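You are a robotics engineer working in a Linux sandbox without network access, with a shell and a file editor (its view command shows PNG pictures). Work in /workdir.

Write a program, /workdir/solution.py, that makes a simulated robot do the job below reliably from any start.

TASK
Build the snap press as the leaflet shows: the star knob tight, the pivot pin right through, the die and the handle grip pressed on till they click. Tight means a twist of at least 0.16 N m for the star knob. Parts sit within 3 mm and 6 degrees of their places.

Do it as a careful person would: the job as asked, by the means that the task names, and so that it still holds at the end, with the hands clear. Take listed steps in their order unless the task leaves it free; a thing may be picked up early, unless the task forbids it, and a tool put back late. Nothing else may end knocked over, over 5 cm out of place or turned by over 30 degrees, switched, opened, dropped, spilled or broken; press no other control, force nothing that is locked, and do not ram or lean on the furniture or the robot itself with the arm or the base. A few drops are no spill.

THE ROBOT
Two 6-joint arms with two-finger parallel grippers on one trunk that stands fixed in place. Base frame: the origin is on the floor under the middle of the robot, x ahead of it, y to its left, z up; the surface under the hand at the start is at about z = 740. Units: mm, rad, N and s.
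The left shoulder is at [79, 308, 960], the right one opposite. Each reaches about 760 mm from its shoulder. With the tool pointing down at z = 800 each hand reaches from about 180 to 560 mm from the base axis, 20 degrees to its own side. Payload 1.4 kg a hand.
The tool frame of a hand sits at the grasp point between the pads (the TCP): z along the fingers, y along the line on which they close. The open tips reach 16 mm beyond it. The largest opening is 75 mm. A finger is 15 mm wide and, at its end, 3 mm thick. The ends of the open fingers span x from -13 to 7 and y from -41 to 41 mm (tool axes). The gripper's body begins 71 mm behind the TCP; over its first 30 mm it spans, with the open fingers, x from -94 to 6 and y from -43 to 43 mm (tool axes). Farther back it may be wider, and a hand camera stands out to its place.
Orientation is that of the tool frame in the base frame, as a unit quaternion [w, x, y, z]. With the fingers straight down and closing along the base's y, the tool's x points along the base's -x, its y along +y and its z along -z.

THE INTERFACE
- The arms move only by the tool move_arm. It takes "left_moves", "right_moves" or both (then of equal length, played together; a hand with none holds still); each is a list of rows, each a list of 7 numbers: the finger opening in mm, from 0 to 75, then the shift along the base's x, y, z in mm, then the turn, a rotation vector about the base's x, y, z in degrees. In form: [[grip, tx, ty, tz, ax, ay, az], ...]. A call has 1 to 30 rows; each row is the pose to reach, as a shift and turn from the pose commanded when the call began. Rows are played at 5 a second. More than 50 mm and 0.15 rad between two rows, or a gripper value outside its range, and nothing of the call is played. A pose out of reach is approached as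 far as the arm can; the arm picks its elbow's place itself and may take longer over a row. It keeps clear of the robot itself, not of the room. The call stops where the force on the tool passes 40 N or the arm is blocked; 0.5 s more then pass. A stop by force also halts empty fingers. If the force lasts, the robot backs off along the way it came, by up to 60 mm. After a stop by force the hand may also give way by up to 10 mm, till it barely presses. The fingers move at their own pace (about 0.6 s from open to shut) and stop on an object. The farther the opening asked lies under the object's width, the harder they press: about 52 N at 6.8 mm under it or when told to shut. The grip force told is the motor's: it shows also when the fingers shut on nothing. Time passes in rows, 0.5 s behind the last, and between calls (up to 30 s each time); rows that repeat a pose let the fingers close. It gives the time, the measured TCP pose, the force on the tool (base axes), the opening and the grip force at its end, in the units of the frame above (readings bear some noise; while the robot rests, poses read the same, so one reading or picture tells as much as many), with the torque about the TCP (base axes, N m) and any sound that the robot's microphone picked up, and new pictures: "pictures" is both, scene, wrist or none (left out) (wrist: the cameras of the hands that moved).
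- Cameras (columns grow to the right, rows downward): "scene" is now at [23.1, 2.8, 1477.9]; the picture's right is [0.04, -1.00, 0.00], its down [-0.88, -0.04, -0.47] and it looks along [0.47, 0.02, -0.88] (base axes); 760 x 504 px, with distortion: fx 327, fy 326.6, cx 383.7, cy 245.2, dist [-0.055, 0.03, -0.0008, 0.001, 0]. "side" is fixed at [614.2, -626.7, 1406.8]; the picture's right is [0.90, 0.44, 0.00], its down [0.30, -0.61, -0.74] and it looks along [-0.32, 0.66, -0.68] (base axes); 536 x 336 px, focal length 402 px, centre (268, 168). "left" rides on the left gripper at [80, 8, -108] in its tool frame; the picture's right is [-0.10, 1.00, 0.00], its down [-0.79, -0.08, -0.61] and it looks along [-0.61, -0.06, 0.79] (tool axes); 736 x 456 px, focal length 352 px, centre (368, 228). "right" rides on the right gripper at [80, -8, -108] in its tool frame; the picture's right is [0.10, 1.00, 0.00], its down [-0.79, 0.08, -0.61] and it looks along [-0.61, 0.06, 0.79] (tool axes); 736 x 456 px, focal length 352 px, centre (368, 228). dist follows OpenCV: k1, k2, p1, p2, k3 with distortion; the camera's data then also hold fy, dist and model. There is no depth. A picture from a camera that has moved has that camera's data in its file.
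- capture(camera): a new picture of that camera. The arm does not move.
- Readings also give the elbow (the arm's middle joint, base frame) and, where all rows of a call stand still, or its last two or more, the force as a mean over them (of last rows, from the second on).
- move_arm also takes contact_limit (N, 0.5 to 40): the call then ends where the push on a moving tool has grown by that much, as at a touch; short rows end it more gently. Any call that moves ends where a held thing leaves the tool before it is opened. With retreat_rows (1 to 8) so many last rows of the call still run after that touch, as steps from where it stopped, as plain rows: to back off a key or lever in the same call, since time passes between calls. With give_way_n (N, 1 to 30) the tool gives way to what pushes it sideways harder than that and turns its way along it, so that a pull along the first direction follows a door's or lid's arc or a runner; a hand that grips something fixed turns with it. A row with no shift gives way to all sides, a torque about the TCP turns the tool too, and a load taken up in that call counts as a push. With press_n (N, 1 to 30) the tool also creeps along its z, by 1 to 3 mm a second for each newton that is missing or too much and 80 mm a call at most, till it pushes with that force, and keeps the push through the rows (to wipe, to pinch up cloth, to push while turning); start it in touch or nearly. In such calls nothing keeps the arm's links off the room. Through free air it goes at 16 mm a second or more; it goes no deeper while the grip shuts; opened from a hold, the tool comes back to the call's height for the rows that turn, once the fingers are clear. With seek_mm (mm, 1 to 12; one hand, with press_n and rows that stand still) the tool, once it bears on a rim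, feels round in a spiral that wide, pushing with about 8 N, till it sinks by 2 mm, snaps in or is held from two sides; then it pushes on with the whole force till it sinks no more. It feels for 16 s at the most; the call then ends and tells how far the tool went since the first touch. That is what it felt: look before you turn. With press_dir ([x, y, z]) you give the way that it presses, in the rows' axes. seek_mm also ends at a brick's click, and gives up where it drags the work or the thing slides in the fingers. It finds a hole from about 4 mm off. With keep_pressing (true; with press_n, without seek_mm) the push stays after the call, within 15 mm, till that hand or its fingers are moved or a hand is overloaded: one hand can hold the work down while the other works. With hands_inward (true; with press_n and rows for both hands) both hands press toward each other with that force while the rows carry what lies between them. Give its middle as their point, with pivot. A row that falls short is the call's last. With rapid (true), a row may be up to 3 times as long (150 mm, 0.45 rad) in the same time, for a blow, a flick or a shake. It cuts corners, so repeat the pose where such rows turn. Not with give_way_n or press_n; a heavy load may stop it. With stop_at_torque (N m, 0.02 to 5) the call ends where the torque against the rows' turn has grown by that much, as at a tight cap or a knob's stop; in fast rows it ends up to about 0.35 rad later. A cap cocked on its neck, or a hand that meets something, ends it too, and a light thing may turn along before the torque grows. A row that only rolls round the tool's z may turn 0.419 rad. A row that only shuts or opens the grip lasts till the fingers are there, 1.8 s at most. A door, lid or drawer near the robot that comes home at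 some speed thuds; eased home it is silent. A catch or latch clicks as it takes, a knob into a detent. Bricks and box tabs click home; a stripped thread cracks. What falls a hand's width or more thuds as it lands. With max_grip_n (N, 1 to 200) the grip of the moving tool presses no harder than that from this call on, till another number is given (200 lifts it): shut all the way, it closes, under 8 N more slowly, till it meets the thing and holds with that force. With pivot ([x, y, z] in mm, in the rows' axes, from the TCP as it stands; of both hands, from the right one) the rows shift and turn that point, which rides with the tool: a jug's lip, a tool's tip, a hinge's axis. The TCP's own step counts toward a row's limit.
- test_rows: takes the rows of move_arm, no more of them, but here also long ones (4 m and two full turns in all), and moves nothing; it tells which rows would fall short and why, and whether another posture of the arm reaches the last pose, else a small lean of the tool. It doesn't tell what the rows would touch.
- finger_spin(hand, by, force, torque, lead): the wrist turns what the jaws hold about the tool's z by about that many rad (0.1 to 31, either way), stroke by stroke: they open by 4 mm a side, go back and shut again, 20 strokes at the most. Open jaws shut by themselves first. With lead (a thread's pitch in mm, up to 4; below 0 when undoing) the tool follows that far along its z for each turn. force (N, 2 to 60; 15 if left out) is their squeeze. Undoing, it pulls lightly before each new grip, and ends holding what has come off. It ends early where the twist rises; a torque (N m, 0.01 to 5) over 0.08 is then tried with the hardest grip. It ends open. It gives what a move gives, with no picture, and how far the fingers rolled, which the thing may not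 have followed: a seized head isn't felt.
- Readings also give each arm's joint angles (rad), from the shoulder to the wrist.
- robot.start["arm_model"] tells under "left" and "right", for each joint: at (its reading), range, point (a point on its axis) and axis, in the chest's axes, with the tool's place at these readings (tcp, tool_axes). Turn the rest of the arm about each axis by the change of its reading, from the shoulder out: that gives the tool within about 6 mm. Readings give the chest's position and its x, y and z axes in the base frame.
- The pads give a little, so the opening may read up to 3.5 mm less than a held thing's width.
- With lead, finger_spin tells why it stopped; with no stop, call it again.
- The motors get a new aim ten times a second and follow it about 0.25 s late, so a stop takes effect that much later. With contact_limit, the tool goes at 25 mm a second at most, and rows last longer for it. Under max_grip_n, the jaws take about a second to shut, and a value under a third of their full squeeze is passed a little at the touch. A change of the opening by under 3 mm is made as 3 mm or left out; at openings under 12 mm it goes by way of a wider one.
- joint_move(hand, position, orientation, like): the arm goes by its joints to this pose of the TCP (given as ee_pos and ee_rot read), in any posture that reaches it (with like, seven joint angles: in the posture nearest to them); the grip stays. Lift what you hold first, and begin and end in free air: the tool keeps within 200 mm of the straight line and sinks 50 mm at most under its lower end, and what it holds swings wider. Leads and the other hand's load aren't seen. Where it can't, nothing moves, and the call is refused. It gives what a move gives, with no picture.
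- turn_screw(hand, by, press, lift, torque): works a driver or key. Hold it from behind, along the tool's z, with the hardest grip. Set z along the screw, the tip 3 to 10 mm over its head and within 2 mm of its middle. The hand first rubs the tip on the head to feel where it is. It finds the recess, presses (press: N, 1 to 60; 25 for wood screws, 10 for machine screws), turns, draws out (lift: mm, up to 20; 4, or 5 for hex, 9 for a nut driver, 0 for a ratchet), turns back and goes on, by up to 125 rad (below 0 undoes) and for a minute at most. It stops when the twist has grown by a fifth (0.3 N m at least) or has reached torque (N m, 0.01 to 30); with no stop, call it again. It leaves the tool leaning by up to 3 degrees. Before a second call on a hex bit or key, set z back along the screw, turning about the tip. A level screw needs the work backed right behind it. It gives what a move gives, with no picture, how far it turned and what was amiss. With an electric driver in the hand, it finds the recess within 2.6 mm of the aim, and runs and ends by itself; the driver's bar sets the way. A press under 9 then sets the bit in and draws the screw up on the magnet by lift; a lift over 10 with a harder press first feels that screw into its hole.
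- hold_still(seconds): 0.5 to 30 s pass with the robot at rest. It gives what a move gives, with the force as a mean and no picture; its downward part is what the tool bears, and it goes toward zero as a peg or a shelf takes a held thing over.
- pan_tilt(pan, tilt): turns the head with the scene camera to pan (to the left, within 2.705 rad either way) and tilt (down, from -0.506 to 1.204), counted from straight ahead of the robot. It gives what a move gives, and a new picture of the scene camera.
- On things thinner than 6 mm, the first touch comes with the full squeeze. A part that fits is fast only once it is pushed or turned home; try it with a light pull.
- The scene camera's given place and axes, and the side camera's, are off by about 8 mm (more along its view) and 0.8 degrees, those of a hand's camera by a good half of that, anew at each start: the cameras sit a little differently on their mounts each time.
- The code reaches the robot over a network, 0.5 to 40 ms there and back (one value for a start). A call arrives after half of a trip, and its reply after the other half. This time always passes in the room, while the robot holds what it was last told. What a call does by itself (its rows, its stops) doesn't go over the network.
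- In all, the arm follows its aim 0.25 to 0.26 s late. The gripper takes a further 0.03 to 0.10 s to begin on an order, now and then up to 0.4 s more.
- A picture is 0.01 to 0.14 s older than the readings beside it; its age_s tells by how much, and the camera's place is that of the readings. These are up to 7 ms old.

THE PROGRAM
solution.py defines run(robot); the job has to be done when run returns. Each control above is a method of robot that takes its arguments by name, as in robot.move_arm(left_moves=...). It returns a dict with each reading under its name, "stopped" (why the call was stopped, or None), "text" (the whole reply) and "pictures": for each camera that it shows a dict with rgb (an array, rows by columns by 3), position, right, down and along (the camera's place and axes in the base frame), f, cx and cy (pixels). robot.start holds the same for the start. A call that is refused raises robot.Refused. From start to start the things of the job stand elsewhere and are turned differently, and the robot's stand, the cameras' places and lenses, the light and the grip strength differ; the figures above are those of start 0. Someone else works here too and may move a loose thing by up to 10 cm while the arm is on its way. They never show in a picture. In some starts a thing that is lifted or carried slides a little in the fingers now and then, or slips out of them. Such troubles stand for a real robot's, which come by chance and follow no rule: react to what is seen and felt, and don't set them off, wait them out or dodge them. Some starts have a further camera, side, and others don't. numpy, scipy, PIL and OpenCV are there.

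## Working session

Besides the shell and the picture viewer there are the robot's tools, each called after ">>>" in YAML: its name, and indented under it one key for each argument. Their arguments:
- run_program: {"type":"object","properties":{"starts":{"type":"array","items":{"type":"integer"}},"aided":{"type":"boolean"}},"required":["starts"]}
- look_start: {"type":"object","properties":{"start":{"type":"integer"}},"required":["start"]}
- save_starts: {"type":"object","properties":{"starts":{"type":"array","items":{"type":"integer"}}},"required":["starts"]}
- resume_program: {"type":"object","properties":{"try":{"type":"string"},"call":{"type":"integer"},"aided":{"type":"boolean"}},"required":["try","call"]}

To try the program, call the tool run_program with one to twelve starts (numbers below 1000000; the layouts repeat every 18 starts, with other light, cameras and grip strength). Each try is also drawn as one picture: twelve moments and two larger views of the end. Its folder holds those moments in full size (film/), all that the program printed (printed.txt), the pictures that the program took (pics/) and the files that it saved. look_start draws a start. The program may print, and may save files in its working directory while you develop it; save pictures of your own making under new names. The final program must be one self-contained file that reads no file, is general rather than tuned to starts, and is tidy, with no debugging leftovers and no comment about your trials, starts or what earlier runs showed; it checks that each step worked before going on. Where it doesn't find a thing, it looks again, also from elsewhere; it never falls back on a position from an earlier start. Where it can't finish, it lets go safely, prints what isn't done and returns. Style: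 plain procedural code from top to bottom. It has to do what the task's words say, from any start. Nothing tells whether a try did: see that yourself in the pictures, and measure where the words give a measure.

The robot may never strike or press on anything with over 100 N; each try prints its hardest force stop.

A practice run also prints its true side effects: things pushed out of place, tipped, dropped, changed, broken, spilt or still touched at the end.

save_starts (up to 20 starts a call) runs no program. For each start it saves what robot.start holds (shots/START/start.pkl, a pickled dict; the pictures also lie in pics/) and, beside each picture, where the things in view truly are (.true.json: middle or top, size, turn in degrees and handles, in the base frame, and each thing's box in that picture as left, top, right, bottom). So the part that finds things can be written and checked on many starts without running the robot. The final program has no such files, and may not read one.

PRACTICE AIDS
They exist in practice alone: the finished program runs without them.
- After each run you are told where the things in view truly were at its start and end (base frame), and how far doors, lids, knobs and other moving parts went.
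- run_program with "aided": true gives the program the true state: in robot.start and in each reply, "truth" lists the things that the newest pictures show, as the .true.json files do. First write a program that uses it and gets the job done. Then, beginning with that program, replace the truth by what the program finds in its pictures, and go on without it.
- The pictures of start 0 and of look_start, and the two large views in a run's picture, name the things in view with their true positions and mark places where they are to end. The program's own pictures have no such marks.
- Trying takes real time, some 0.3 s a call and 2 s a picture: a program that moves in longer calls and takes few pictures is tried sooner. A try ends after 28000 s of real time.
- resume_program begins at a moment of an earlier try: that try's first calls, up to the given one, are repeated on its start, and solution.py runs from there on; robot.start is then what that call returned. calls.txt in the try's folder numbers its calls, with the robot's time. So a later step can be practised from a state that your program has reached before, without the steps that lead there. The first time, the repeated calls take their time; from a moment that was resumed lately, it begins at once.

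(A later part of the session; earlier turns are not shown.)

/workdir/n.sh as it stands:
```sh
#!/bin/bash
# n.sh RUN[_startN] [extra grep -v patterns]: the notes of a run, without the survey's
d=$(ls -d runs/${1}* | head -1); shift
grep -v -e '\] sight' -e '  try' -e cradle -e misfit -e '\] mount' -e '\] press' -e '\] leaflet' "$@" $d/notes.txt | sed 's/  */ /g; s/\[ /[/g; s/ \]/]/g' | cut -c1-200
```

>>> run_program:
  starts: [137,123,125,126,128]

```text
start 137: the program ran to its end; ended at 1536 s after 1081 calls; force stops 0; side effects: none; picture: runs/050_start137/film.png
truly, at the start (base frame, mm): press head middle [312.0, -404.0, 783.0], turned -151.0 degrees; return spring middle [234.0, 113.0, 755.0], turned -118.0 degrees; press ram middle [375.0, 315.0, 794.0], turned -110.0 degrees; press lever middle [380.0, -237.0, 769.0], turned 78.0 degrees; pivot pin middle [300.0, -280.0, 767.0], turned -90.0 degrees; lower die middle [286.0, 298.0, 761.0], turned 47.0 degrees; star knob middle [286.0, -163.0, 760.0], turned 50.0 degrees; handle grip middle [385.0, 220.0, 766.0], turned 177.0 degrees; snap press work board middle [385.0, 0.0, 759.0], turned -90.0 degrees; snap press base middle [435.0, 3.0, 814.0], turned -90.0 degrees; snap press leaflet middle [695.0, 90.0, 873.0], turned -78.0 degrees
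truly, at the end (base frame, mm): press head middle [437.0, -11.0, 877.0], turned -91.0 degrees; return spring middle [437.0, 40.0, 873.0], turned -6.0 degrees; press ram middle [438.0, 40.0, 849.0], turned -143.0 degrees; press lever middle [437.0, 56.0, 906.0], turned 91.0 degrees; pivot pin middle [433.0, 3.0, 906.0], turned -89.0 degrees; lower die middle [436.0, 40.0, 779.0], turned 106.0 degrees; star knob middle [436.0, -60.0, 876.0], turned 11.0 degrees; handle grip middle [437.0, 128.0, 904.0], turned 179.0 degrees; coiled strap middle [310.0, 581.0, 749.0], turned 90.0 degrees; folded orange pouch middle [410.0, 565.0, 749.0], turned -96.0 degrees; pink mailer right inner wall middle [360.0, 707.0, 741.0], turned to 0.0 degrees (shut 90.0, open 0.0); folded green pouch middle [510.0, 600.0, 749.0], turned -86.0 degrees; pink mailer right wall top middle [360.0, 740.0, 741.0], turned to 0.0 degrees (shut 90.0, open 0.0); pink mailer right front ear middle [274.0, 783.0, 741.0], turned to -0.0 degrees (shut 90.0, open 0.0)
truly, parts that move: pink mailer right inner wall turns from 90 (shut) to 0 (open) degrees: 0 at the start, 0 to 0 on the way, 0 at the end; pink mailer right wall top turns from 90 (shut) to 0 (open) degrees: 0 at the start, 0 to 0 on the way, 0 at the end; pink mailer right front ear turns from 90 (shut) to 0 (open) degrees: -0 at the start, -0 to -0 on the way, -0 at the end; pink mailer right outer wall turns from 90 (shut) to 0 (open) degrees: -0 at the start, -0 to -0 on the way, -0 at the end; pink mailer right back ear turns from 90 (shut) to 0 (open) degrees: 0 at the start, 0 to 0 on the way, 0 at the end
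Setback: the die is not where it was
Setback: no free way for the right arm
Setback: no free way for the right arm
Setback: the head has to be taken in another way
Setback: no free way for the right arm
Setback: the head has to be taken in another way
Setback: no free way for the left arm
Setback: no free way for the right arm
The press is built.

start 123: the program ran to its end; ended at 1525 s after 939 calls; force stops 3, the hardest at 40 N; side effects: press ram on the floor; picture: runs/050_start123/film.png
truly, at the start (base frame, mm): press head middle [422.0, -14.0, 792.0], turned -66.0 degrees; return spring middle [761.0, 323.0, 750.0], turned -3.0 degrees; press ram middle [370.0, 193.0, 785.0], turned -31.0 degrees; press lever middle [530.0, -187.0, 769.0], turned 82.0 degrees; pivot pin middle [450.0, -230.0, 767.0], turned -90.0 degrees; lower die middle [370.0, 347.0, 752.0], turned 62.0 degrees; star knob middle [473.0, -179.0, 760.0], turned -134.0 degrees; handle grip middle [535.0, 270.0, 766.0], turned 177.0 degrees; coiled strap middle [460.0, 631.0, 749.0], turned 90.0 degrees; folded orange pouch middle [560.0, 615.0, 749.0], turned -96.0 degrees
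truly, at the end (base frame, mm): press head middle [585.0, 39.0, 877.0], turned -90.0 degrees; return spring middle [433.0, 51.0, 763.0], turned -23.0 degrees; press ram middle [66.0, 278.0, 12.0], turned -59.0 degrees; press lever middle [530.0, -187.0, 769.0], turned 75.0 degrees; pivot pin middle [450.0, -230.0, 767.0], turned -90.0 degrees; lower die middle [585.0, 90.0, 779.0], turned 60.0 degrees; star knob middle [585.0, -10.0, 876.0], turned -79.0 degrees; handle grip middle [535.0, 270.0, 766.0], turned 177.0 degrees; coiled strap middle [460.0, 631.0, 749.0], turned 90.0 degrees; folded orange pouch middle [560.0, 615.0, 749.0], turned -96.0 degrees
truly, parts that move: pink mailer right inner wall turns from 90 (shut) to 0 (open) degrees: 0 at the start, 0 to 0 on the way, 0 at the end; pink mailer right wall top turns from 90 (shut) to 0 (open) degrees: 0 at the start, 0 to 0 on the way, 0 at the end; pink mailer right outer wall turns from 90 (shut) to 0 (open) degrees: -0 at the start, -0 to -0 on the way, -0 at the end; pink mailer right front ear turns from 90 (shut) to 0 (open) degrees: -0 at the start, -0 to -0 on the way, -0 at the end; pink mailer right back ear turns from 90 (shut) to 0 (open) degrees: 0 at the start, 0 to 0 on the way, 0 at the end
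Setback: something is in the way of the left hand
Setback: something is in the way of the left hand
Setback: the fingers missed the spring
Setback: something is in the way of the left hand
Setback: something is in the way of the left hand
Setback: the left arm was stopped: stopped in row 5 (left hand): the force on the tool passed its limit at 40 N (the readings are from after the stop); the commanded pose is now the measured one
Setback: the spring has to be taken in another way
Setback: something is in the way of the left hand
Setback: something is in the way of the left hand
Setback: something is in the way of the left hand
Setback: something is in the way of the left hand
Setback: something is in the way of the left hand
Setback: something is in the way of the left hand
Not done: spring, ram, lever, pin, grip

start 125: the program ran to its end; ended at 1359 s after 1011 calls; force stops 0; side effects: none; picture: runs/050_start125/film.png
truly, at the start (base frame, mm): press head middle [561.0, -170.0, 792.0], turned -71.0 degrees; return spring middle [555.0, 249.0, 759.0], turned 98.0 degrees; press ram middle [270.0, 253.0, 785.0], turned -15.0 degrees; press lever middle [430.0, -137.0, 769.0], turned 71.0 degrees; pivot pin middle [350.0, -180.0, 767.0], turned -90.0 degrees; lower die middle [277.0, 386.0, 752.0], turned -20.0 degrees; star knob middle [274.0, -145.0, 751.0], turned -99.0 degrees; handle grip middle [435.0, 320.0, 766.0], turned 178.0 degrees; snap press work board middle [435.0, 100.0, 759.0], turned -90.0 degrees; snap press base middle [485.0, 103.0, 814.0], turned -90.0 degrees
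truly, at the end (base frame, mm): press head middle [485.0, 89.0, 877.0], turned -90.0 degrees; return spring middle [484.0, 140.0, 874.0], turned 87.0 degrees; press ram middle [485.0, 140.0, 849.0], turned -172.0 degrees; press lever middle [484.0, 156.0, 906.0], turned 93.0 degrees; pivot pin middle [480.0, 102.0, 907.0], turned -88.0 degrees; lower die middle [485.0, 140.0, 779.0], turned 86.0 degrees; star knob middle [485.0, 40.0, 876.0], turned -78.0 degrees; handle grip middle [484.0, 228.0, 904.0], turned 180.0 degrees; coiled strap middle [360.0, 681.0, 749.0], turned 90.0 degrees; folded orange pouch middle [460.0, 665.0, 749.0], turned -96.0 degrees
truly, parts that move: pink mailer right inner wall turns from 90 (shut) to 0 (open) degrees: 0 at the start, 0 to 0 on the way, 0 at the end; pink mailer right wall top turns from 90 (shut) to 0 (open) degrees: 0 at the start, 0 to 0 on the way, 0 at the end; pink mailer right outer wall turns from 90 (shut) to 0 (open) degrees: -0 at the start, -0 to -0 on the way, -0 at the end
Setback: the lever has not stayed in its seat
The press is built.

start 126: the program ran to its end; ended at 1572 s after 1199 calls; force stops 0; side effects: none; picture: runs/050_start126/film.png
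truly, at the start (base frame, mm): press head middle [593.0, 30.0, 759.0], turned -91.0 degrees; return spring middle [246.0, 8.0, 759.0], turned 43.0 degrees; press ram middle [453.0, 107.0, 794.0], turned 150.0 degrees; press lever middle [380.0, -287.0, 769.0], turned 76.0 degrees; pivot pin middle [300.0, -330.0, 767.0], turned -90.0 degrees; lower die middle [318.0, 301.0, 752.0], turned -86.0 degrees; star knob middle [232.0, -187.0, 756.0], turned -174.0 degrees; handle grip middle [385.0, 170.0, 766.0], turned 177.0 degrees; coiled strap middle [311.0, 531.0, 749.0], turned 90.0 degrees; folded orange pouch middle [410.0, 515.0, 749.0], turned -96.0 degrees; snap press base middle [435.0, -48.0, 814.0], turned -90.0 degrees; snap press work board middle [385.0, -50.0, 759.0], turned -90.0 degrees; folded green pouch middle [510.0, 550.0, 749.0], turned -86.0 degrees; pink mailer right inner wall middle [360.0, 656.0, 741.0], turned to 0.0 degrees (shut 90.0, open 0.0); pink mailer right wall top middle [360.0, 690.0, 741.0], turned to 0.0 degrees (shut 90.0, open 0.0); pink mailer right outer wall middle [360.0, 723.0, 741.0], turned to -0.0 degrees (shut 90.0, open 0.0)
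truly, at the end (base frame, mm): press head middle [434.0, -61.0, 877.0], turned -90.0 degrees; return spring middle [433.0, -10.0, 873.0], turned 62.0 degrees; press ram middle [434.0, -10.0, 849.0], turned 137.0 degrees; press lever middle [435.0, 5.0, 906.0], turned 87.0 degrees; pivot pin middle [429.0, -48.0, 906.0], turned -89.0 degrees; lower die middle [432.0, -10.0, 779.0], turned 75.0 degrees; star knob middle [433.0, -110.0, 876.0], turned 100.0 degrees; handle grip middle [435.0, 77.0, 904.0], turned 86.0 degrees; coiled strap middle [311.0, 531.0, 749.0], turned 90.0 degrees; folded orange pouch middle [410.0, 515.0, 749.0], turned -96.0 degrees; pink mailer right inner wall middle [360.0, 656.0, 741.0], turned to 0.0 degrees (shut 90.0, open 0.0); pink mailer right wall top middle [360.0, 690.0, 741.0], turned to 0.0 degrees (shut 90.0, open 0.0); pink mailer right front ear middle [274.0, 733.0, 741.0], turned to -0.0 degrees (shut 90.0, open 0.0); folded green pouch middle [510.0, 550.0, 749.0], turned -86.0 degrees; pink mailer right outer wall middle [360.0, 723.0, 741.0], turned to -0.0 degrees (shut 90.0, open 0.0)
truly, parts that move: pink mailer right inner wall turns from 90 (shut) to 0 (open) degrees: 0 at the start, 0 to 0 on the way, 0 at the end; pink mailer right wall top turns from 90 (shut) to 0 (open) degrees: 0 at the start, 0 to 0 on the way, 0 at the end; pink mailer right outer wall turns from 90 (shut) to 0 (open) degrees: -0 at the start, -0 to -0 on the way, -0 at the end; pink mailer right front ear turns from 90 (shut) to 0 (open) degrees: -0 at the start, -0 to -0 on the way, -0 at the end; pink mailer right back ear turns from 90 (shut) to 0 (open) degrees: 0 at the start, 0 to 0 on the way, 0 at the end
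Setback: the right camera finds no place to watch from
Setback: something is in the way of the right hand
Setback: the cameras do not show the head in the hand
Setback: there is no place to put the head down
The press is built.

start 128: the program ran to its end; ended at 1213 s after 779 calls; force stops 0; side effects: none; picture: runs/050_start128/film.png
truly, at the start (base frame, mm): press head middle [603.0, -182.0, 787.0], turned -103.0 degrees; return spring middle [289.0, 479.0, 750.0], turned 97.0 degrees; press ram middle [568.0, 52.0, 794.0], turned 127.0 degrees; press lever middle [430.0, -137.0, 769.0], turned 73.0 degrees; pivot pin middle [350.0, -180.0, 767.0], turned -90.0 degrees; lower die middle [364.0, 450.0, 752.0], turned -76.0 degrees; star knob middle [406.0, 8.0, 760.0], turned -76.0 degrees; handle grip middle [435.0, 320.0, 766.0], turned 177.0 degrees; snap press work board middle [435.0, 100.0, 759.0], turned -90.0 degrees; snap press base middle [485.0, 102.0, 814.0], turned -90.0 degrees
truly, at the end (base frame, mm): press head middle [485.0, 89.0, 877.0], turned -91.0 degrees; return spring middle [486.0, 140.0, 873.0], turned -67.0 degrees; press ram middle [486.0, 140.0, 849.0], turned 136.0 degrees; press lever middle [485.0, 155.0, 906.0], turned 93.0 degrees; pivot pin middle [481.0, 102.0, 906.0], turned -87.0 degrees; lower die middle [485.0, 140.0, 779.0], turned 65.0 degrees; star knob middle [485.0, 40.0, 876.0], turned -91.0 degrees; handle grip middle [485.0, 227.0, 904.0], turned 172.0 degrees; coiled strap middle [361.0, 681.0, 749.0], turned 90.0 degrees; folded orange pouch middle [460.0, 665.0, 749.0], turned -96.0 degrees
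truly, parts that move: pink mailer right inner wall turns from 90 (shut) to 0 (open) degrees: 0 at the start, 0 to 0 on the way, 0 at the end; pink mailer right wall top turns from 90 (shut) to 0 (open) degrees: 0 at the start, 0 to 0 on the way, 0 at the end; pink mailer right outer wall turns from 90 (shut) to 0 (open) degrees: -0 at the start, -0 to -0 on the way, -0 at the end; pink mailer right front ear turns from 90 (shut) to 0 (open) degrees: -0 at the start, -0 to -0 on the way, -0 at the end
Setback: no free way for the right arm
The press is built.
```

```bash
cd /workdir; ./n.sh 050_start123 | sed -n '/DONE knob/,$p' | grep -v -E "anchor|sight|  try|feed" | cut -c1-230 | head -150
```

```text
[350 69] DONE knob k048@441 [-0.1 -0.6 0.7 -0.5 -0.6 0.] False
[350 71] nudge spring left [-51.96 30. 0.] 0.1 [0.75 0.37 -0.55] [25.36 -28.36 4.96]
[373 72] bears left [-0.7 -3.6 -0.1 0.5 -0.1 -0.6] [3.99 -1.13 0.6]
[377 72] bears left [-0.7 -3.7 -1. 0.4 0.1 -0.2] [0.3 -0.1 0.8]
[380 72] bears left [-0. -5.9 -0.7 1. -0.2 -0.6] [3.2 -0.52 0.4]
[382 72] SETBACK something is in the way of the left hand k049@474
[390 75] again spring k050@487 0.77 [148.58 289.93 1.1]
[390 76] plan spring left direct score 0.18 start 0.3 goal 1.0 sure 0.6 w 28.0 lean 41.68 best [0.3 0.] [1. 0.]
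[392 76] last look spring k051@490 0.52 51 [1.03 -0.6 0.02]
[402 76] SETBACK something is in the way of the left hand k052@500
[403 76] base k053@502 0.58 0.49 0.48 [0.3 -0. -0. 0. 0. -0.1]
[410 79] again spring k054@514 0.74 [149.28 290.03 1.06]
[410 81] plan spring left direct score 0.07 start 0.28 goal 1.0 sure 0.24 w 28.0 lean 41.7 best [0.28 0.] [1. 0.]
[412 81] last look spring k055@517 0.55 51 [0.85 -0.49 -0.03]
[420 82] TEXT ['stopped in row 1 (left hand): the arm was blocked (hand on something outside); the commanded pose is now the measured one'] {}
[420 82] STOP left stopped in row 1 (left hand): the arm was blocked (hand on something outside); the commanded pose is now the measured one [] [-15.9 -0.29 1.8] [0.04 1.42 -1.08 -1.11 0.01 -0.11]
[421 82] TEXT ['stopped in row 1 (left hand): the force on the tool passed its limit at 40 N (the readings are from after the stop); the commanded pose is now the measured one'] {}
[421 82] STOP left stopped in row 1 (left hand): the force on the tool passed its limit at 40 N (the readings are from after the stop); the commanded pose is now the measured one [] [-9. 0.66 1.6] [0.
[423 82] TEXT ['stopped in row 1 (left hand): the force on the tool passed its limit at 40 N (the readings are from after the stop); the commanded pose is now the measured one'] {}
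[423 82] STOP left stopped in row 1 (left hand): the force on the tool passed its limit at 40 N (the readings are from after the stop); the commanded pose is now the measured one [] [-4.7 0.33 0.6] [0
[425 82] bears left [-9.1 0.1 -5.8 -0. -1.3 -0.1] [-11.01 -0.92 1.6]
[427 82] at grasp [-20. 0.6 -11.8 -0.1 -2.9 0.] [-3.9 0.13 -0.7] 0.0
[429 82] SETBACK the fingers missed the spring k056@534
[430 82] base k057@536 0.51 0.49 0.49 [0.2 0. -0. 0. 0. -0.1]
[437 85] again spring k058@548 0.77 [148.26 289.36 0.99]
[437 87] plan spring left direct score 0.05 start 0.15 goal 0.38 sure 0.89 w 28.0 lean 43.06 best [0.31 0.] [1. 0.]
[439 87] last look spring k059@551 0.56 53 [1.15 0.1 0.13]
[441 87] bears left [-0.1 -0.3 0. -0.1 -0.1 -0.2] [-9.5 -0.23 0.9]
[444 87] SETBACK something is in the way of the left hand k060@556
[445 88] base k061@558 0.5 0.48 0.48 [0.3 0. -0. 0. 0. -0.1]
[452 91] again spring k062@570 0.66 [149.88 289.88 0.97]
[452 93] nudge spring left [-35. 0. 0.] 0.01 [0.6 0.21 -0.77] [26.85 -8.35 10.64]
[456 93] bears left [4.4 -4.7 -1.9 0.4 0.4 0.] [-4.9 0.33 0.2]
[457 93] SETBACK something is in the way of the left hand k063@576
[457 95] plan spring left direct score 0.03 start 0.26 goal 1.0 sure 0.1 w 28.0 lean 41.73 best [0.26 0.] [1. 0.]
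[459 95] TEXT ['left hand out of reach, approached as far as the arm can: row 4 (row 4: the arm is stretched; short by 12.0 mm and 0.0 rad)', 'stopped in row 5 (left hand): the force on the tool passe
[459 95] STOP left stopped in row 5 (left hand): the force on the tool passed its limit at 40 N (the readings are from after the stop); the commanded pose is now the measured one ['left hand out of re
[459 95] SETBACK the left arm was stopped: stopped in row 5 (left hand): the force on the tool passed its limit at 40 N (the readings are from after the stop); the commanded pose is now the measured o
[459 95] SETBACK the spring has to be taken in another way k065@578
[460 95] base k066@580 0.55 0.49 0.48 [0.3 -0. -0. 0. 0. -0.2]
[460 97] nudge spring left [-35. 0. 0.] 0.01 [0.67 0.23 -0.71] [26.68 -2.99 11.92]
[466 97] bears left [1.4 5.1 3.3 -0.3 0.1 -0.1] [1.7 0.59 -0.8]
[467 97] SETBACK something is in the way of the left hand k067@588
[467 99] plan spring left direct score 0.02 start 0.13 goal 0.38 sure 0.36 w 28.0 lean 43.09 best [0.26 0.] [1. 0.]
[470 99] last look spring k068@592 0.56 51 [-0.34 1.82 -0.57]
[483 99] at grasp [0.7 0.4 0.2 -0.1 0. -0.1] [-1. -0.69 1.1] 27.5
[484 99] hold spring k069@607 w 27.5 score 0.42 50 [0. 0. 0. 0. 0. 0.] F [4.7 -0.33 -0.4]
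[485 99] hold spring k070@609 w 27.5 score 0.63 52 [0.4 -0.1 -0. 0. 0.4 0.1] F [4.59 -1.03 -0.8]
[487 100] watch [-170.46 -91.71 65.55] own [-76.9 105.93 38.45] 723
[491 101] hold spring k071@617 w 27.5 score 0.65 52 [0.2 -0.1 0.4 0. 0.6 0.1] F [4.09 -1.93 0.7]
[491 101] receiver head 0.57 340 [0.1 -0.2 0.4 -0.2 -0. -0.4]
[491 101] measure spring k072@618 0.53 [53, 29] [0.65 0.39] by [-1.6 -0.6 -1. 0.1 -0.6 -0.1] seat [-0.4 -1.6 25.2 0.3 0.6 -0.] sd [0.37 0.28 0.22]
[494 101] bears left [4.7 -0.2 3.2 0. 0.6 -0.4] [5.29 -1.14 -1.1]
[496 101] SETBACK something is in the way of the left hand k073@623
[498 101] base k074@626 0.53 0.49 0.49 [0.3 0.1 -0. 0. 0. -0.1]
[499 102] hold spring k075@628 w 27.5 score 0.63 52 [0.4 -0.1 0.1 -0. 0.4 0.1] F [-1.49 1.21 0.3]
[501 103] watch [-215.46 -102.43 -29.7] own [-77.71 108.07 37.59] 694
[505 103] hold spring k076@636 w 27.5 score 0.63 52 [0.3 -0.1 0.2 0. 0.6 0.1] F [1.7 -0.71 -0.4]
[505 103] receiver head 0.66 346 [-0. -0.2 0.3 -0.3 -0.1 -0.6]
[505 103] measure spring k077@637 0.54 [51, 32] [0.66 0.42] by [-1.3 -0.1 -0.2 -0.4 1. -0.2] seat [0.2 -2. 25.4 -0.6 -0.6 -0.] sd [0.35 0.27 0.27]
[506 103] hold spring k078@639 w 27.5 score 0.65 52 [0.3 -0.1 0.3 0. 0.5 0.] F [-1.6 0.01 -0.3]
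[506 103] receiver head 0.67 341 [-0.1 -0.1 0.1 -0.5 0.1 -0.5]
[506 104] measure spring k079@640 0.62 [53, 31] [0.68 0.59] by [7.2 0.1 1.2 0.1 -1.1 0.5] seat [-4.8 5.6 16. 0.9 0.8 0.] sd [0.36 0.27 0.25]
[510 104] hold spring k080@645 w 27.5 score 0.6 52 [0.2 -0.1 0.3 -0.1 0.8 0.2] F [-1.3 0.31 -1.1]
[510 104] receiver head 0.65 336 [-0.1 -0.2 0.2 -0.4 0.1 -0.5]
[510 104] measure spring k081@646 0.51 [53, 32] [0.6 0.44] by [-3.2 -0.5 -0.6 -0.1 0.3 -0.1] seat [2.4 -1.7 12.6 -0.2 -0.1 -0.] sd [0.35 0.27 0.24]
[513 104] bears left [2.5 -0.6 1.8 0.1 0.2 -0.2] [1.69 -0.81 -0.9]
[515 104] SETBACK something is in the way of the left hand k082@651
[517 104] base k083@654 0.5 0.48 0.49 [0.3 0. -0. 0. 0. -0.1]
[517 105] put down spring [-138.43 -17.01 14.08] 0.64 0
[519 105] hold spring k084@657 w 27.5 score 0.71 53 [0.7 -0.2 -0.7 0. 0. 0.2] F [-0.49 1.2 0.3]
[548 105] eased [-0.1 -0.3 2.9 0.2 0.1 -0.1] [-0.29 1.6 -0.6]
[548 105] down [3. -0.9 -0.6 -0.3 -0.5 0.] [-0.29 1.6 -0.6]
[551 105] lies 0.19 [-0.3 0.9 -0.4 -2. -0.3 15.4]
[567 111] again spring k085@716 0.54 [-148.21 -21.79 13.93]
[567 115] plan spring right [-135.38 -48.66 14.08] score 0.05 start 1.0 goal 0.0 sure 0.55 w 28.0 lean 12.74 best [1. 1.] [1. 0.]
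[569 116] last look spring k086@719 0.37 48 [0.39 0.47 -0.27]
[575 116] at grasp [1.2 -0.3 2.2 0.2 0. -0.1] [0.19 -0.8 1.] 27.0
[576 116] hold spring k087@727 w 27.0 score 0.64 45 [-1.8 0. 1.2 -0. -0.1 -0.] F [-1.51 -1.09 -1.1]
[576 116] put down spring [-135.38 -48.66 14.08] 0.6 0
[577 116] hold spring k088@729 w 27.0 score 0.7 45 [-1.5 -0. 1. -0. -0.1 0.] F [0.8 -0.11 -0.5]
[605 116] eased [-0.8 -0.8 -0.9 -0. 0. 0.1] [-3.32 -2.78 -0.2]
[605 116] down [-0.2 -1.1 -1.5 0.1 -0.1 0.] [-3.32 -2.78 -0.2]
[608 116] lies 0.17 [-7.3 2.4 5.9 -0.6 5.5 0.7]
[623 123] again spring k089@786 0.54 [-139.77 -39.89 13.84]
[623 125] plan spring left direct score 0.15 start 1.0 goal 0.66 sure 0.23 w 28.0 lean 51.61 best [1. 1.] [1. 0.]
[625 125] last look spring k090@789 0.63 48 [0.56 -0.28 0.28]
[634 125] bears left [0.7 0.3 0.5 0.1 0.2 -0.1] [0.79 -1.01 -0.9]
[636 125] at grasp [5.2 -1.2 2.8 -1.7 -0.4 0.6] [-1.1 0.61 2.9] 27.2
[637 125] hold spring k091@802 w 27.2 score 0.55 49 [-0.7 0.3 1.8 -0.1 -0.1 -0.1] F [1.79 -1.01 -1.8]
[638 125] hold spring k092@804 w 27.2 score 0.67 51 [-0.3 0. 1. -0.1 -0. -0.] F [-3.2 0.22 -0.3]
[640 126] watch [-160.34 -84.53 -16.86] own [-7.9 9.24 144.07] 928
[642 126] bears left [-4.3 1.9 5.6 -0.6 0.3 -0.5] [5.09 -1.34 -0.1]
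[644 127] SETBACK something is in the way of the left hand k093@811
[646 127] base k094@814 0.53 0.49 0.49 [0.3 -0. -0. 0. 0. -0.1]
[647 127] hold spring k095@816 w 27.2 score 0.65 50 [-0.2 0. 0.9 -0.1 -0. -0.1] F [-2.19 1.22 -0.9]
[650 128] watch [-118.3 -76.24 53.93] own [-7.9 9.24 144.07] 845
[651 128] hold spring k096@822 w 27.2 score 0.66 51 [-0. 0. 0.6 -0.1 0. -0.] F [-8.89 0.86 -1.2]
[651 128] receiver head 0.61 248 [0.3 -0.1 -0. -0.2 -0.1 -0.5]
[651 129] measure spring k097@823 0.56 [52, 59] [0.73 0.46] by [-0.3 0.2 -0.1 -0.3 -0.1 -0.1] seat [-0. 0.2 25.3 -0.2 -0. -0.] sd [0.28 0.3 0.25]
[652 129] hold spring k098@825 w 27.2 score 0.7 51 [-0.4 -0. 1. -0. 0. -0.] F [-5.49 1.04 0.5]
[652 129] receiver head 0.62 234 [0.2 -0. -0.1 -0.3 0.1 -0.5]
[652 129] measure spring k099@826 0.57 [53, 55] [0.73 0.45] by [0. 0.5 -0.2 0.9 0. 0.1] seat [-0.3 -0.3 13.3 -0.1 1. -0.] sd [0.27 0.32 0.26]
[652 129] hold spring k100@827 w 27.2 score 0.7 51 [-0.4 -0. 1. -0.1 0. -0.] F [-5.49 1.04 0.5]
[655 130] watch [-127.09 35.05 96.66] own [-118.94 -75.44 52.65] 893
[655 130] receiver head 0.53 408 [0.3 -0.1 0. -0.2 -0. -0.4]
[655 131] measure spring k101@833 0.56 [52, 55, 38] [0.75 0.43 0.55] by [0.5 0. -0.3 0.3 -0. 0.1] seat [-0.4 -0.3 13. -0.1 1.4 0.] sd [0.22 0.28 0.22]
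[659 131] bears left [-3.9 0.6 3.7 -0.5 0. -0.5] [0.5 -0.4 1.]
[661 131] SETBACK something is in the way of the left hand k102@839
[663 131] base k103@842 0.63 0.49 0.49 [0.3 0.1 -0. 0. 0. -0.2]
[663 132] put down spring [-120.38 206.8 0.] 1.0 0
[664 132] hold spring k104@844 w 27.2 score 0.72 51 [-0.2 0.2 1.2 -0.1 -0. -0.] F [0.8 0.59 -0.6]
[691 132] eased [1.3 1.2 0.4 0.5 -0.3 0.1] [-1. -0.59 -1.]
[691 132] down [-0.9 1.3 0.9 0.9 0.6 0.2] [-1. -0.59 -1.]
[694 132] lies 0.43 [-1.7 1. -0.2 0. 0.1 8.8]
[694 134] plan spring left direct score 0.36 start 1.0 goal 1.0 sure 0.36 w 28.0 lean 51.27 best [1. 0.07] [1. 0.]
[695 134] TEXT ['heard: thud'] {}
[696 135] last look spring k105@878 0.65 31 [0.27 0.04 -0.4]
[704 135] at grasp [1. -0. 0.8 -0.2 0. -0.1] [-1.1 0.31 2.] 27.5
[705 135] hold spring k106@888 w 27.5 score 0.71 54 [-2.6 0.1 2.1 0.2 1.4 -0.3] F [1.2 0.69 -1.8]
[706 135] hold spring k107@890 w 27.5 score 0.57 53 [-2.8 -0. 2.1 0. 1.9 -0.] F [0.8 -0.31 -0.5]
[708 136] watch [-203.61 -90.43 -3.52] own [-60.87 116.26 26.38] 736
[711 136] hold spring k108@897 w 27.5 score 0.59 53 [-3.1 0.1 2.5 -0.1 1.9 0.1] F [-0.7 0.6 -0.1]
[711 136] receiver head 0.61 376 [-0. -0.1 0. -0.3 0.2 -0.5]
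[711 137] measure spring k109@898 0.52 [52, 38] [0.58 0.5] by [-0.4 -1.3 1. -0.1 -1.9 -0.] seat [1.6 -0.6 26.8 1.8 0.8 -0.] sd [0.33 0.27 0.22]
[712 137] bears left [5.2 0.2 3.4 0.2 1.1 -0.3] [1.49 -1.31 -1.3]
[714 137] SETBACK something is in the way of the left hand k110@901
[716 137] base k111@904 0.59 0.49 0.49 [0.3 0.1 -0. 0. 0. -0.1]
[716 138] put down spring [-156.35 -7.86 14.08] 1.0 0
[717 138] hold spring k112@906 w 27.5 score 0.66 54 [-2.4 -0.1 1.9 0. 1.7 -0.] F [-1.5 0.51 0.4]
[745 138] eased [-0.8 -1. -2.4 -0.5 0.4 0.3] [0.9 -0.21 0.]
[745 138] down [-0.4 -1.6 -0.8 0.2 -0.7 0.2] [0.9 -0.21 0.]
[748 138] lies 0.34 [-0.1 -1.2 -0.2 -3.7 -0. -0.]
```

View /workdir/runs/050_start123/film.png

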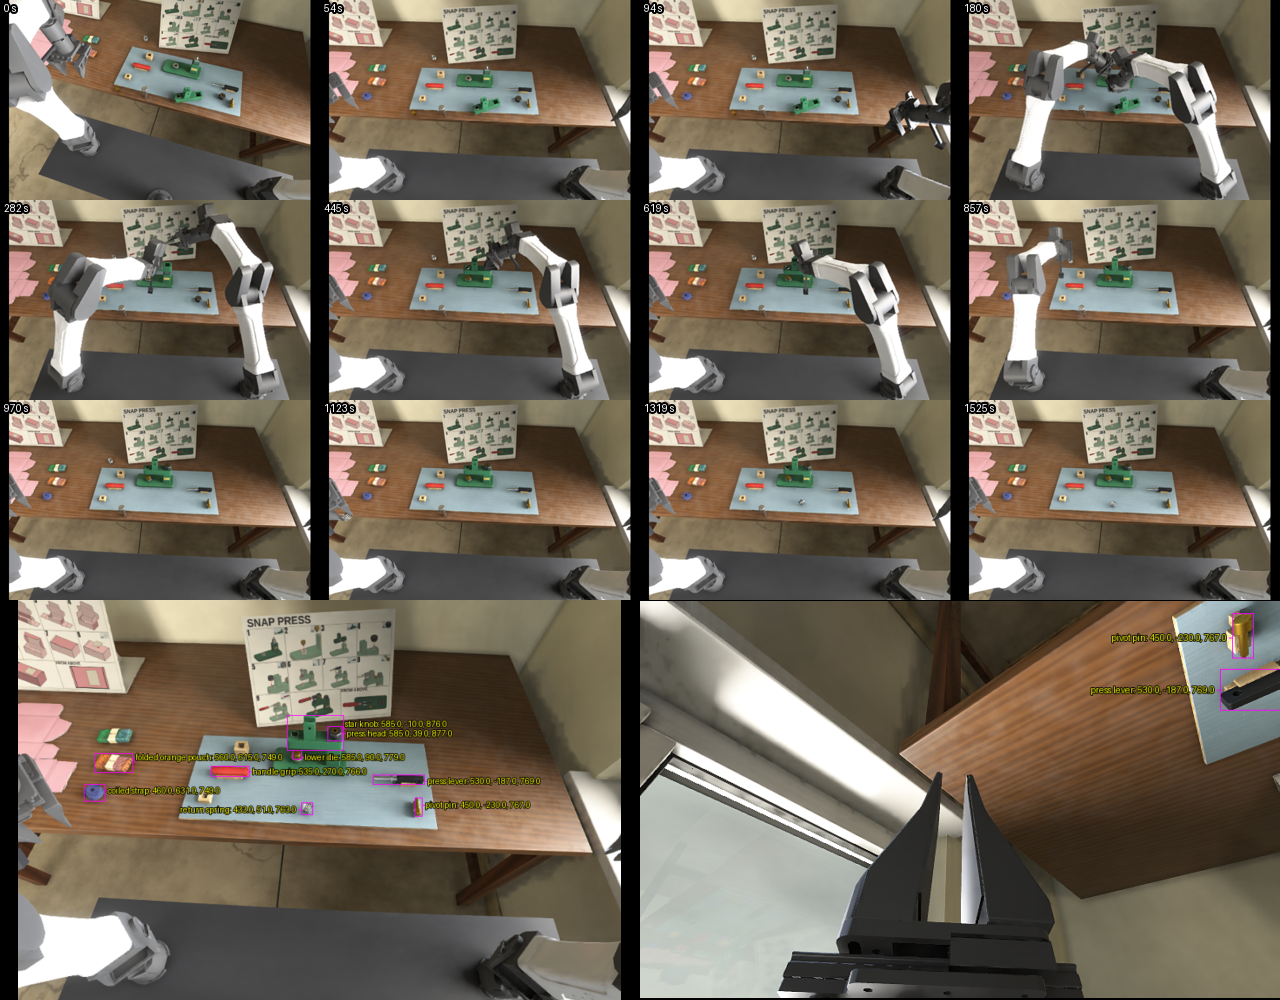

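```bash
cd /workdir && cat src/y_debug.py src/d_arm.py; ls runs/050_start123 | grep -v "^k" ; grep -n "stopped in row" runs/050_start123/notes.txt | cut -c1-500
```

```text
import pickle, time, os  #DBG
np.set_printoptions(precision=2, suppress=True, linewidth=200)  #DBG
_log = []  #DBG
def note(*a):  #DBG
    a = [round(float(x), 2) if isinstance(x, (float, np.floating)) else x for x in a]  #DBG
    _log.append(' '.join(map(str, ['[%d %.0f]' % (state.get('calls', 0), time.process_time())] + a)))  #DBG
    with open('notes.txt', 'a') as f: f.write(_log[-1] + '\n')  #DBG
def trace(arm, rows, reply):  #DBG
    state['calls'] = state.get('calls', 0) + 1  #DBG
    h = arm['hand']  #DBG
    with open('trace.pkl', 'ab') as f: pickle.dump((state['calls'], h, arm['aim'], arm['read'], reply[h + '_contact_force'], reply[h + '_moment'], arm['width'], reply[h + '_grasp_force'], reply['t']), f)  #DBG
    known = ('t:', 'chest', 'head pan', 'stops so far') + tuple(a + b for a in SIDE for b in ('_ee_', '_contact', '_mean', '_moment', '_grip', '_grasp', '_joint', '_elbow', ' joints allow'))  #DBG
    more = [l for l in reply['text'].split('\n') if l and not l.startswith(known)]  #DBG
    if more: note('TEXT', more, {k: v for k, v in reply.items() if 'sound' in k})  #DBG
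    if reply['stopped'] or 'out of reach' in reply['text']:  #DBG
        note('STOP', arm['hand'], reply['stopped'], [l for l in reply['text'].split('\n') if 'reach' in l], arm['force'], arm['read'])  #DBG
def slim(view):  #DBG
    v = {k: x for k, x in view.items() if isinstance(k, str) and k not in PAINTS + ['edges', 'image', 'rgb', 'contrast']}  #DBG
    v['png'] = cv2.imencode('.png', view['rgb'])[1]  #DBG
    return v  #DBG
def plain_state():  #DBG
    s = {k: x for k, x in state.items() if k not in ('robot', 'views')}  #DBG
    s['arms'] = {h: {**a, 'sightings': [{k: v[k] for k in ('hand', 'read', 'way', 'load', 'sighting')} for v in a['sightings']]} for h, a in s['arms'].items()}  #DBG
    return s  #DBG
_count = [0]  #DBG
def keep(tag, *things):  #DBG
    _count[0] += 1  #DBG
    things = [[slim(v) for v in t] if isinstance(t, list) and t and isinstance(t[0], dict) and 'rgb' in t[0] else t for t in things]  #DBG
    pickle.dump((plain_state(), *things), open('k%03d_%s.pkl' % (_count[0], tag), 'wb'))  #DBG
    return 'k%03d@%d' % (_count[0], state.get('all', 0))  #DBG
def six(d): return np.r_[d[:3], np.degrees(d[3:])].round(1)  #DBG
class Counting:  #DBG
    def __init__(self, robot): self.robot, self.start = robot, robot.start  #DBG
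    def __getattr__(self, name):  #DBG
        if name == 'Refused': return self.robot.Refused  #DBG
        state['all'] = state.get('all', 0) + 1  #DBG
        return getattr(self.robot, name)  #DBG
def restore(robot, run, k):  #DBG
    import glob  #DBG
    state.update(pickle.load(open(glob.glob('/workdir/runs/%s*/k%03d_*.pkl' % (run, k))[0], 'rb'))[0]); state.setdefault('clicked', False); state['robot'] = Counting(robot); _count[0] = k  #DBG
    fix_state()  #DBG
    note('restored', state['all'], [a['read'] - read_joints(robot.start, h) for h, a in state['arms'].items() if h + '_ee_pos' in robot.start])  #DBG
def fix_state():  #DBG
    for a in state['arms'].values():  #DBG
        if a['held']: a['held'].setdefault('seen', a['held']['grasp'])  #DBG
    state['last_seen'] = {n: T if np.ndim(T) == 2 else pose(None, T - MODELS[n]['middle'] - 300 * UP) for n, T in state.get('last_seen', {}).items() if n not in state['things']}  #DBG
    if 'press' in state['things']: del state['things']['press']; state['things'].update(base=np.eye(4), board=np.eye(4))  #DBG
    state['fixtures'].pop('unseen', 0); state['fixtures']['board'] = block(*BOARD, TABLE_Z, 0), np.eye(4)  #DBG
    for a in state['arms'].values():  #DBG
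        for v in [a] + a['sightings']:  #DBG
            if np.ndim(v.get('load', 0)) == 0: v['load'] = np.array([0, 0, 0, v.get('load', 0)])  #DBG
def old_gaze(run):  #DBG
    import glob  #DBG
    state['gaze'] = .05, 1.02, pickle.load(open(glob.glob('/workdir/runs/%s*/k*_survey.pkl' % run)[0], 'rb'))[1][0]['camera']  #DBG


# ------------------------------------------------------------------ the arms' geometry

SIDE = {'left': 1, 'right': -1}
OTHER = {'left': 'right', 'right': 'left'}
DOWN = ry(180)
LINKS = [(2, shift(0, 0, 0)), (1, shift(20, 0, 0)), (1, shift(0, 0, 264)),
         (1, shift(245, 0, 60)), (0, shift(0, 0, -74)), (2, shift(0, 0, 0))]
UPPER, FORE, CROOK = 264, math.hypot(245, 60), math.atan2(245, 60)
FLANGE = shift(-44, 0, -166.3) @ DOWN
LOW = np.array([-2.5, -1.536, -1.536, -3.107, -1.536, -2.059])
HIGH = np.array([2.5, 2.059, 1.483, -.035, 1.536, 2.059])
MIDDLE = np.array([0, .3, .1, -.6, 0, 0])
MASSES = [(1, (0, 0, 132), 1.2), (2, (122, 0, 30), .9), (3, (0, 0, 0), .4), (4, (0, 0, 0), .35),
          (6, (-44, 0, -90), .7)]

# What is calibrated for each arm, and how far off each figure may be at first.
FOOT, TOOL, OFFSET, SCALE, SAG, SLACK = (slice(k, k + 6) for k in range(0, 36, 6))
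DOUBT = np.r_[[20] * 3, [.02] * 3, [6] * 3, [.015] * 3, [.045] * 6, [.008] * 6,
              [1e-5, .002, .004, .005, .005, 1e-5], [.0015] * 6]
USUAL = np.zeros(36)
USUAL[SAG] = 0, .001, .004, .005, .005, 0


def chain(q):
    """Frames of the six links and the tool, seen from the arm's foot."""
    q = np.asarray(q, float)
    T, frames = np.eye(4), []
    for k, (axis, link) in enumerate(LINKS):
        T = T @ link @ spin(axis, q[..., k])
        frames.append(T)
    return np.stack(frames + [T @ FLANGE], -3)


def unchain(T):
    """Joint angles for tool poses seen from the arm's foot, and their room to the limits."""
    wrist = (T @ inv(FLANGE))[..., :3, 3]
    yaw = np.arctan2(wrist[..., 1], wrist[..., 0])
    M = spin(2, -yaw) @ T @ DOWN
    pitch = np.arctan2(M[..., 0, 2], M[..., 2, 2])
    x = np.hypot(wrist[..., 0], wrist[..., 1]) + 74 * np.sin(pitch) - 20
    z = wrist[..., 2] + 74 * np.cos(pitch)
    span = np.hypot(x, z)
    bend = np.arccos(np.clip((span ** 2 - UPPER ** 2 - FORE ** 2) / (2 * UPPER * FORE), -1, 1))
    shoulder = np.arctan2(x, z) - np.arctan2(FORE * np.sin(bend), UPPER + FORE * np.cos(bend))
    elbow = bend - CROOK
    q = np.stack([yaw, shoulder, elbow, pitch - shoulder - elbow,
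                  -np.arcsin(np.clip(M[..., 1, 2], -1, 1)), np.arctan2(M[..., 1, 0], M[..., 1, 1])], -1)
    return q, np.minimum(joint_room(q), (UPPER + FORE - span) / 100)


def joint_room(q):
    return np.minimum(q - LOW, HIGH - q).min(-1)


def screws(frames):
    """How the tool shifts and turns for each joint's turn: six columns in the frames' axes."""
    axes = np.array([frames[k, :3, axis] for k, (axis, _) in enumerate(LINKS)])
    return np.c_[np.cross(axes, frames[6, :3, 3] - frames[:6, :3, 3]), axes].T


def weight_torques(q, load):
    """The torques in N m with which the arm's weight, and a load (its place in the tool and its mass), pull on the joints."""
    frames = chain(q)
    axes = screws(frames)[3:].T
    torque = np.zeros(6)
    for link, centre, mass in MASSES + [(6, load[:3], load[3])]:
        lever = apply(frames[link], centre) - frames[:6, :3, 3]
        torque += (np.arange(6) <= link) * np.sum(np.cross(lever, -UP * mass * .00981) * axes, 1)
    return torque


def error_terms(q, way, load):
    """What each joint's offset, scale, sag and slack are multiplied by."""
    return np.array([np.ones(6), q - MIDDLE, weight_torques(q, load), way])


def joint_error(arm, q, way=np.zeros(6), load=NO_LOAD):
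    """How far the joints truly stand from their readings q."""
    return np.sum(arm['model'][OFFSET.start:].reshape(4, 6) * error_terms(q, way, load), 0)


def foot(arm):
    return state['site'] @ arm['foot'] @ step(arm['model'][FOOT])


def frames_at(arm, q):
    """Link and tool frames in the work frame, for true joint angles."""
    frames = foot(arm) @ chain(q)
    frames[..., 6, :, :] = frames[..., 6, :, :] @ step(arm['model'][TOOL])
    return frames


def tool_at(arm, q):
    return frames_at(arm, q)[..., 6, :, :]


def joints_for(arm, T):
    """True joint angles for tool poses in the work frame, and their room to the limits."""
    q, room = unchain(inv(foot(arm)) @ T @ inv(step(arm['model'][TOOL])))
    read = q - arm['model'][OFFSET]
    span = np.sqrt(UPPER ** 2 + FORE ** 2 + 2 * UPPER * FORE * np.cos(read[..., 2] + CROOK))
    return q, np.minimum(np.minimum(room, joint_room(read)), (UPPER + FORE - span) / 100)


def read_joints(reply, hand):
    """A hand's joint readings in the convention of chain(), sharpened by its position reading."""
    s, r = SIDE[hand], reply[hand + '_joint angles']
    q = np.array([-s * r[0], r[1], r[3] - math.pi / 2, r[4] - math.pi / 2, s * (r[5] - math.pi / 2), s * r[6]])
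    frames = shift(60, 300 * s, 960) @ chain(q)
    J = screws(frames)[:3]
    miss = reply[hand + '_ee_pos'] - frames[6, :3, 3]
    return q + J.T @ np.linalg.solve(J @ J.T + np.eye(3) * 300 ** 2, miss)
calls.txt
film
film.png
notes.txt
pics
printed.txt
solution.py
trace.pkl
395:[420 82] TEXT ['stopped in row 1 (left hand): the arm was blocked (hand on something outside); the commanded pose is now the measured one'] {}
396:[420 82] STOP left stopped in row 1 (left hand): the arm was blocked (hand on something outside); the commanded pose is now the measured one [] [-15.9   -0.29   1.8 ] [ 0.04  1.42 -1.08 -1.11  0.01 -0.11]
397:[421 82] TEXT ['stopped in row 1 (left hand): the force on the tool passed its limit at 40 N (the readings are from after the stop); the commanded pose is now the measured one'] {}
398:[421 82] STOP left stopped in row 1 (left hand): the force on the tool passed its limit at 40 N (the readings are from after the stop); the commanded pose is now the measured one [] [-9.    0.66  1.6 ] [ 0.05  1.42 -1.07 -1.12  0.01 -0.11]
399:[423 82] TEXT ['stopped in row 1 (left hand): the force on the tool passed its limit at 40 N (the readings are from after the stop); the commanded pose is now the measured one'] {}
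400:[423 82] STOP left stopped in row 1 (left hand): the force on the tool passed its limit at 40 N (the readings are from after the stop); the commanded pose is now the measured one [] [-4.7   0.33  0.6 ] [ 0.05  1.43 -1.08 -1.11  0.01 -0.11]
442:[459 95] TEXT ['left hand out of reach, approached as far as the arm can: row 4 (row 4: the arm is stretched; short by 12.0 mm and 0.0 rad)', 'stopped in row 5 (left hand): the force on the tool passed its limit at 40 N (the readings are from after the stop); the commanded pose is now the measured one'] {}
443:[459 95] STOP left stopped in row 5 (left hand): the force on the tool passed its limit at 40 N (the readings are from after the stop); the commanded pose is now the measured one ['left hand out of reach, approached as far as the arm can: row 4 (row 4: the arm is stretched; short by 12.0 mm and 0.0 rad)'] [-6.3   0.44  0.2 ] [ 0.04  1.39 -1.13 -1.03  0.26  1.56]
444:[459 95] SETBACK the left arm was stopped: stopped in row 5 (left hand): the force on the tool passed its limit at 40 N (the readings are from after the stop); the commanded pose is now the measured one k064@578
```

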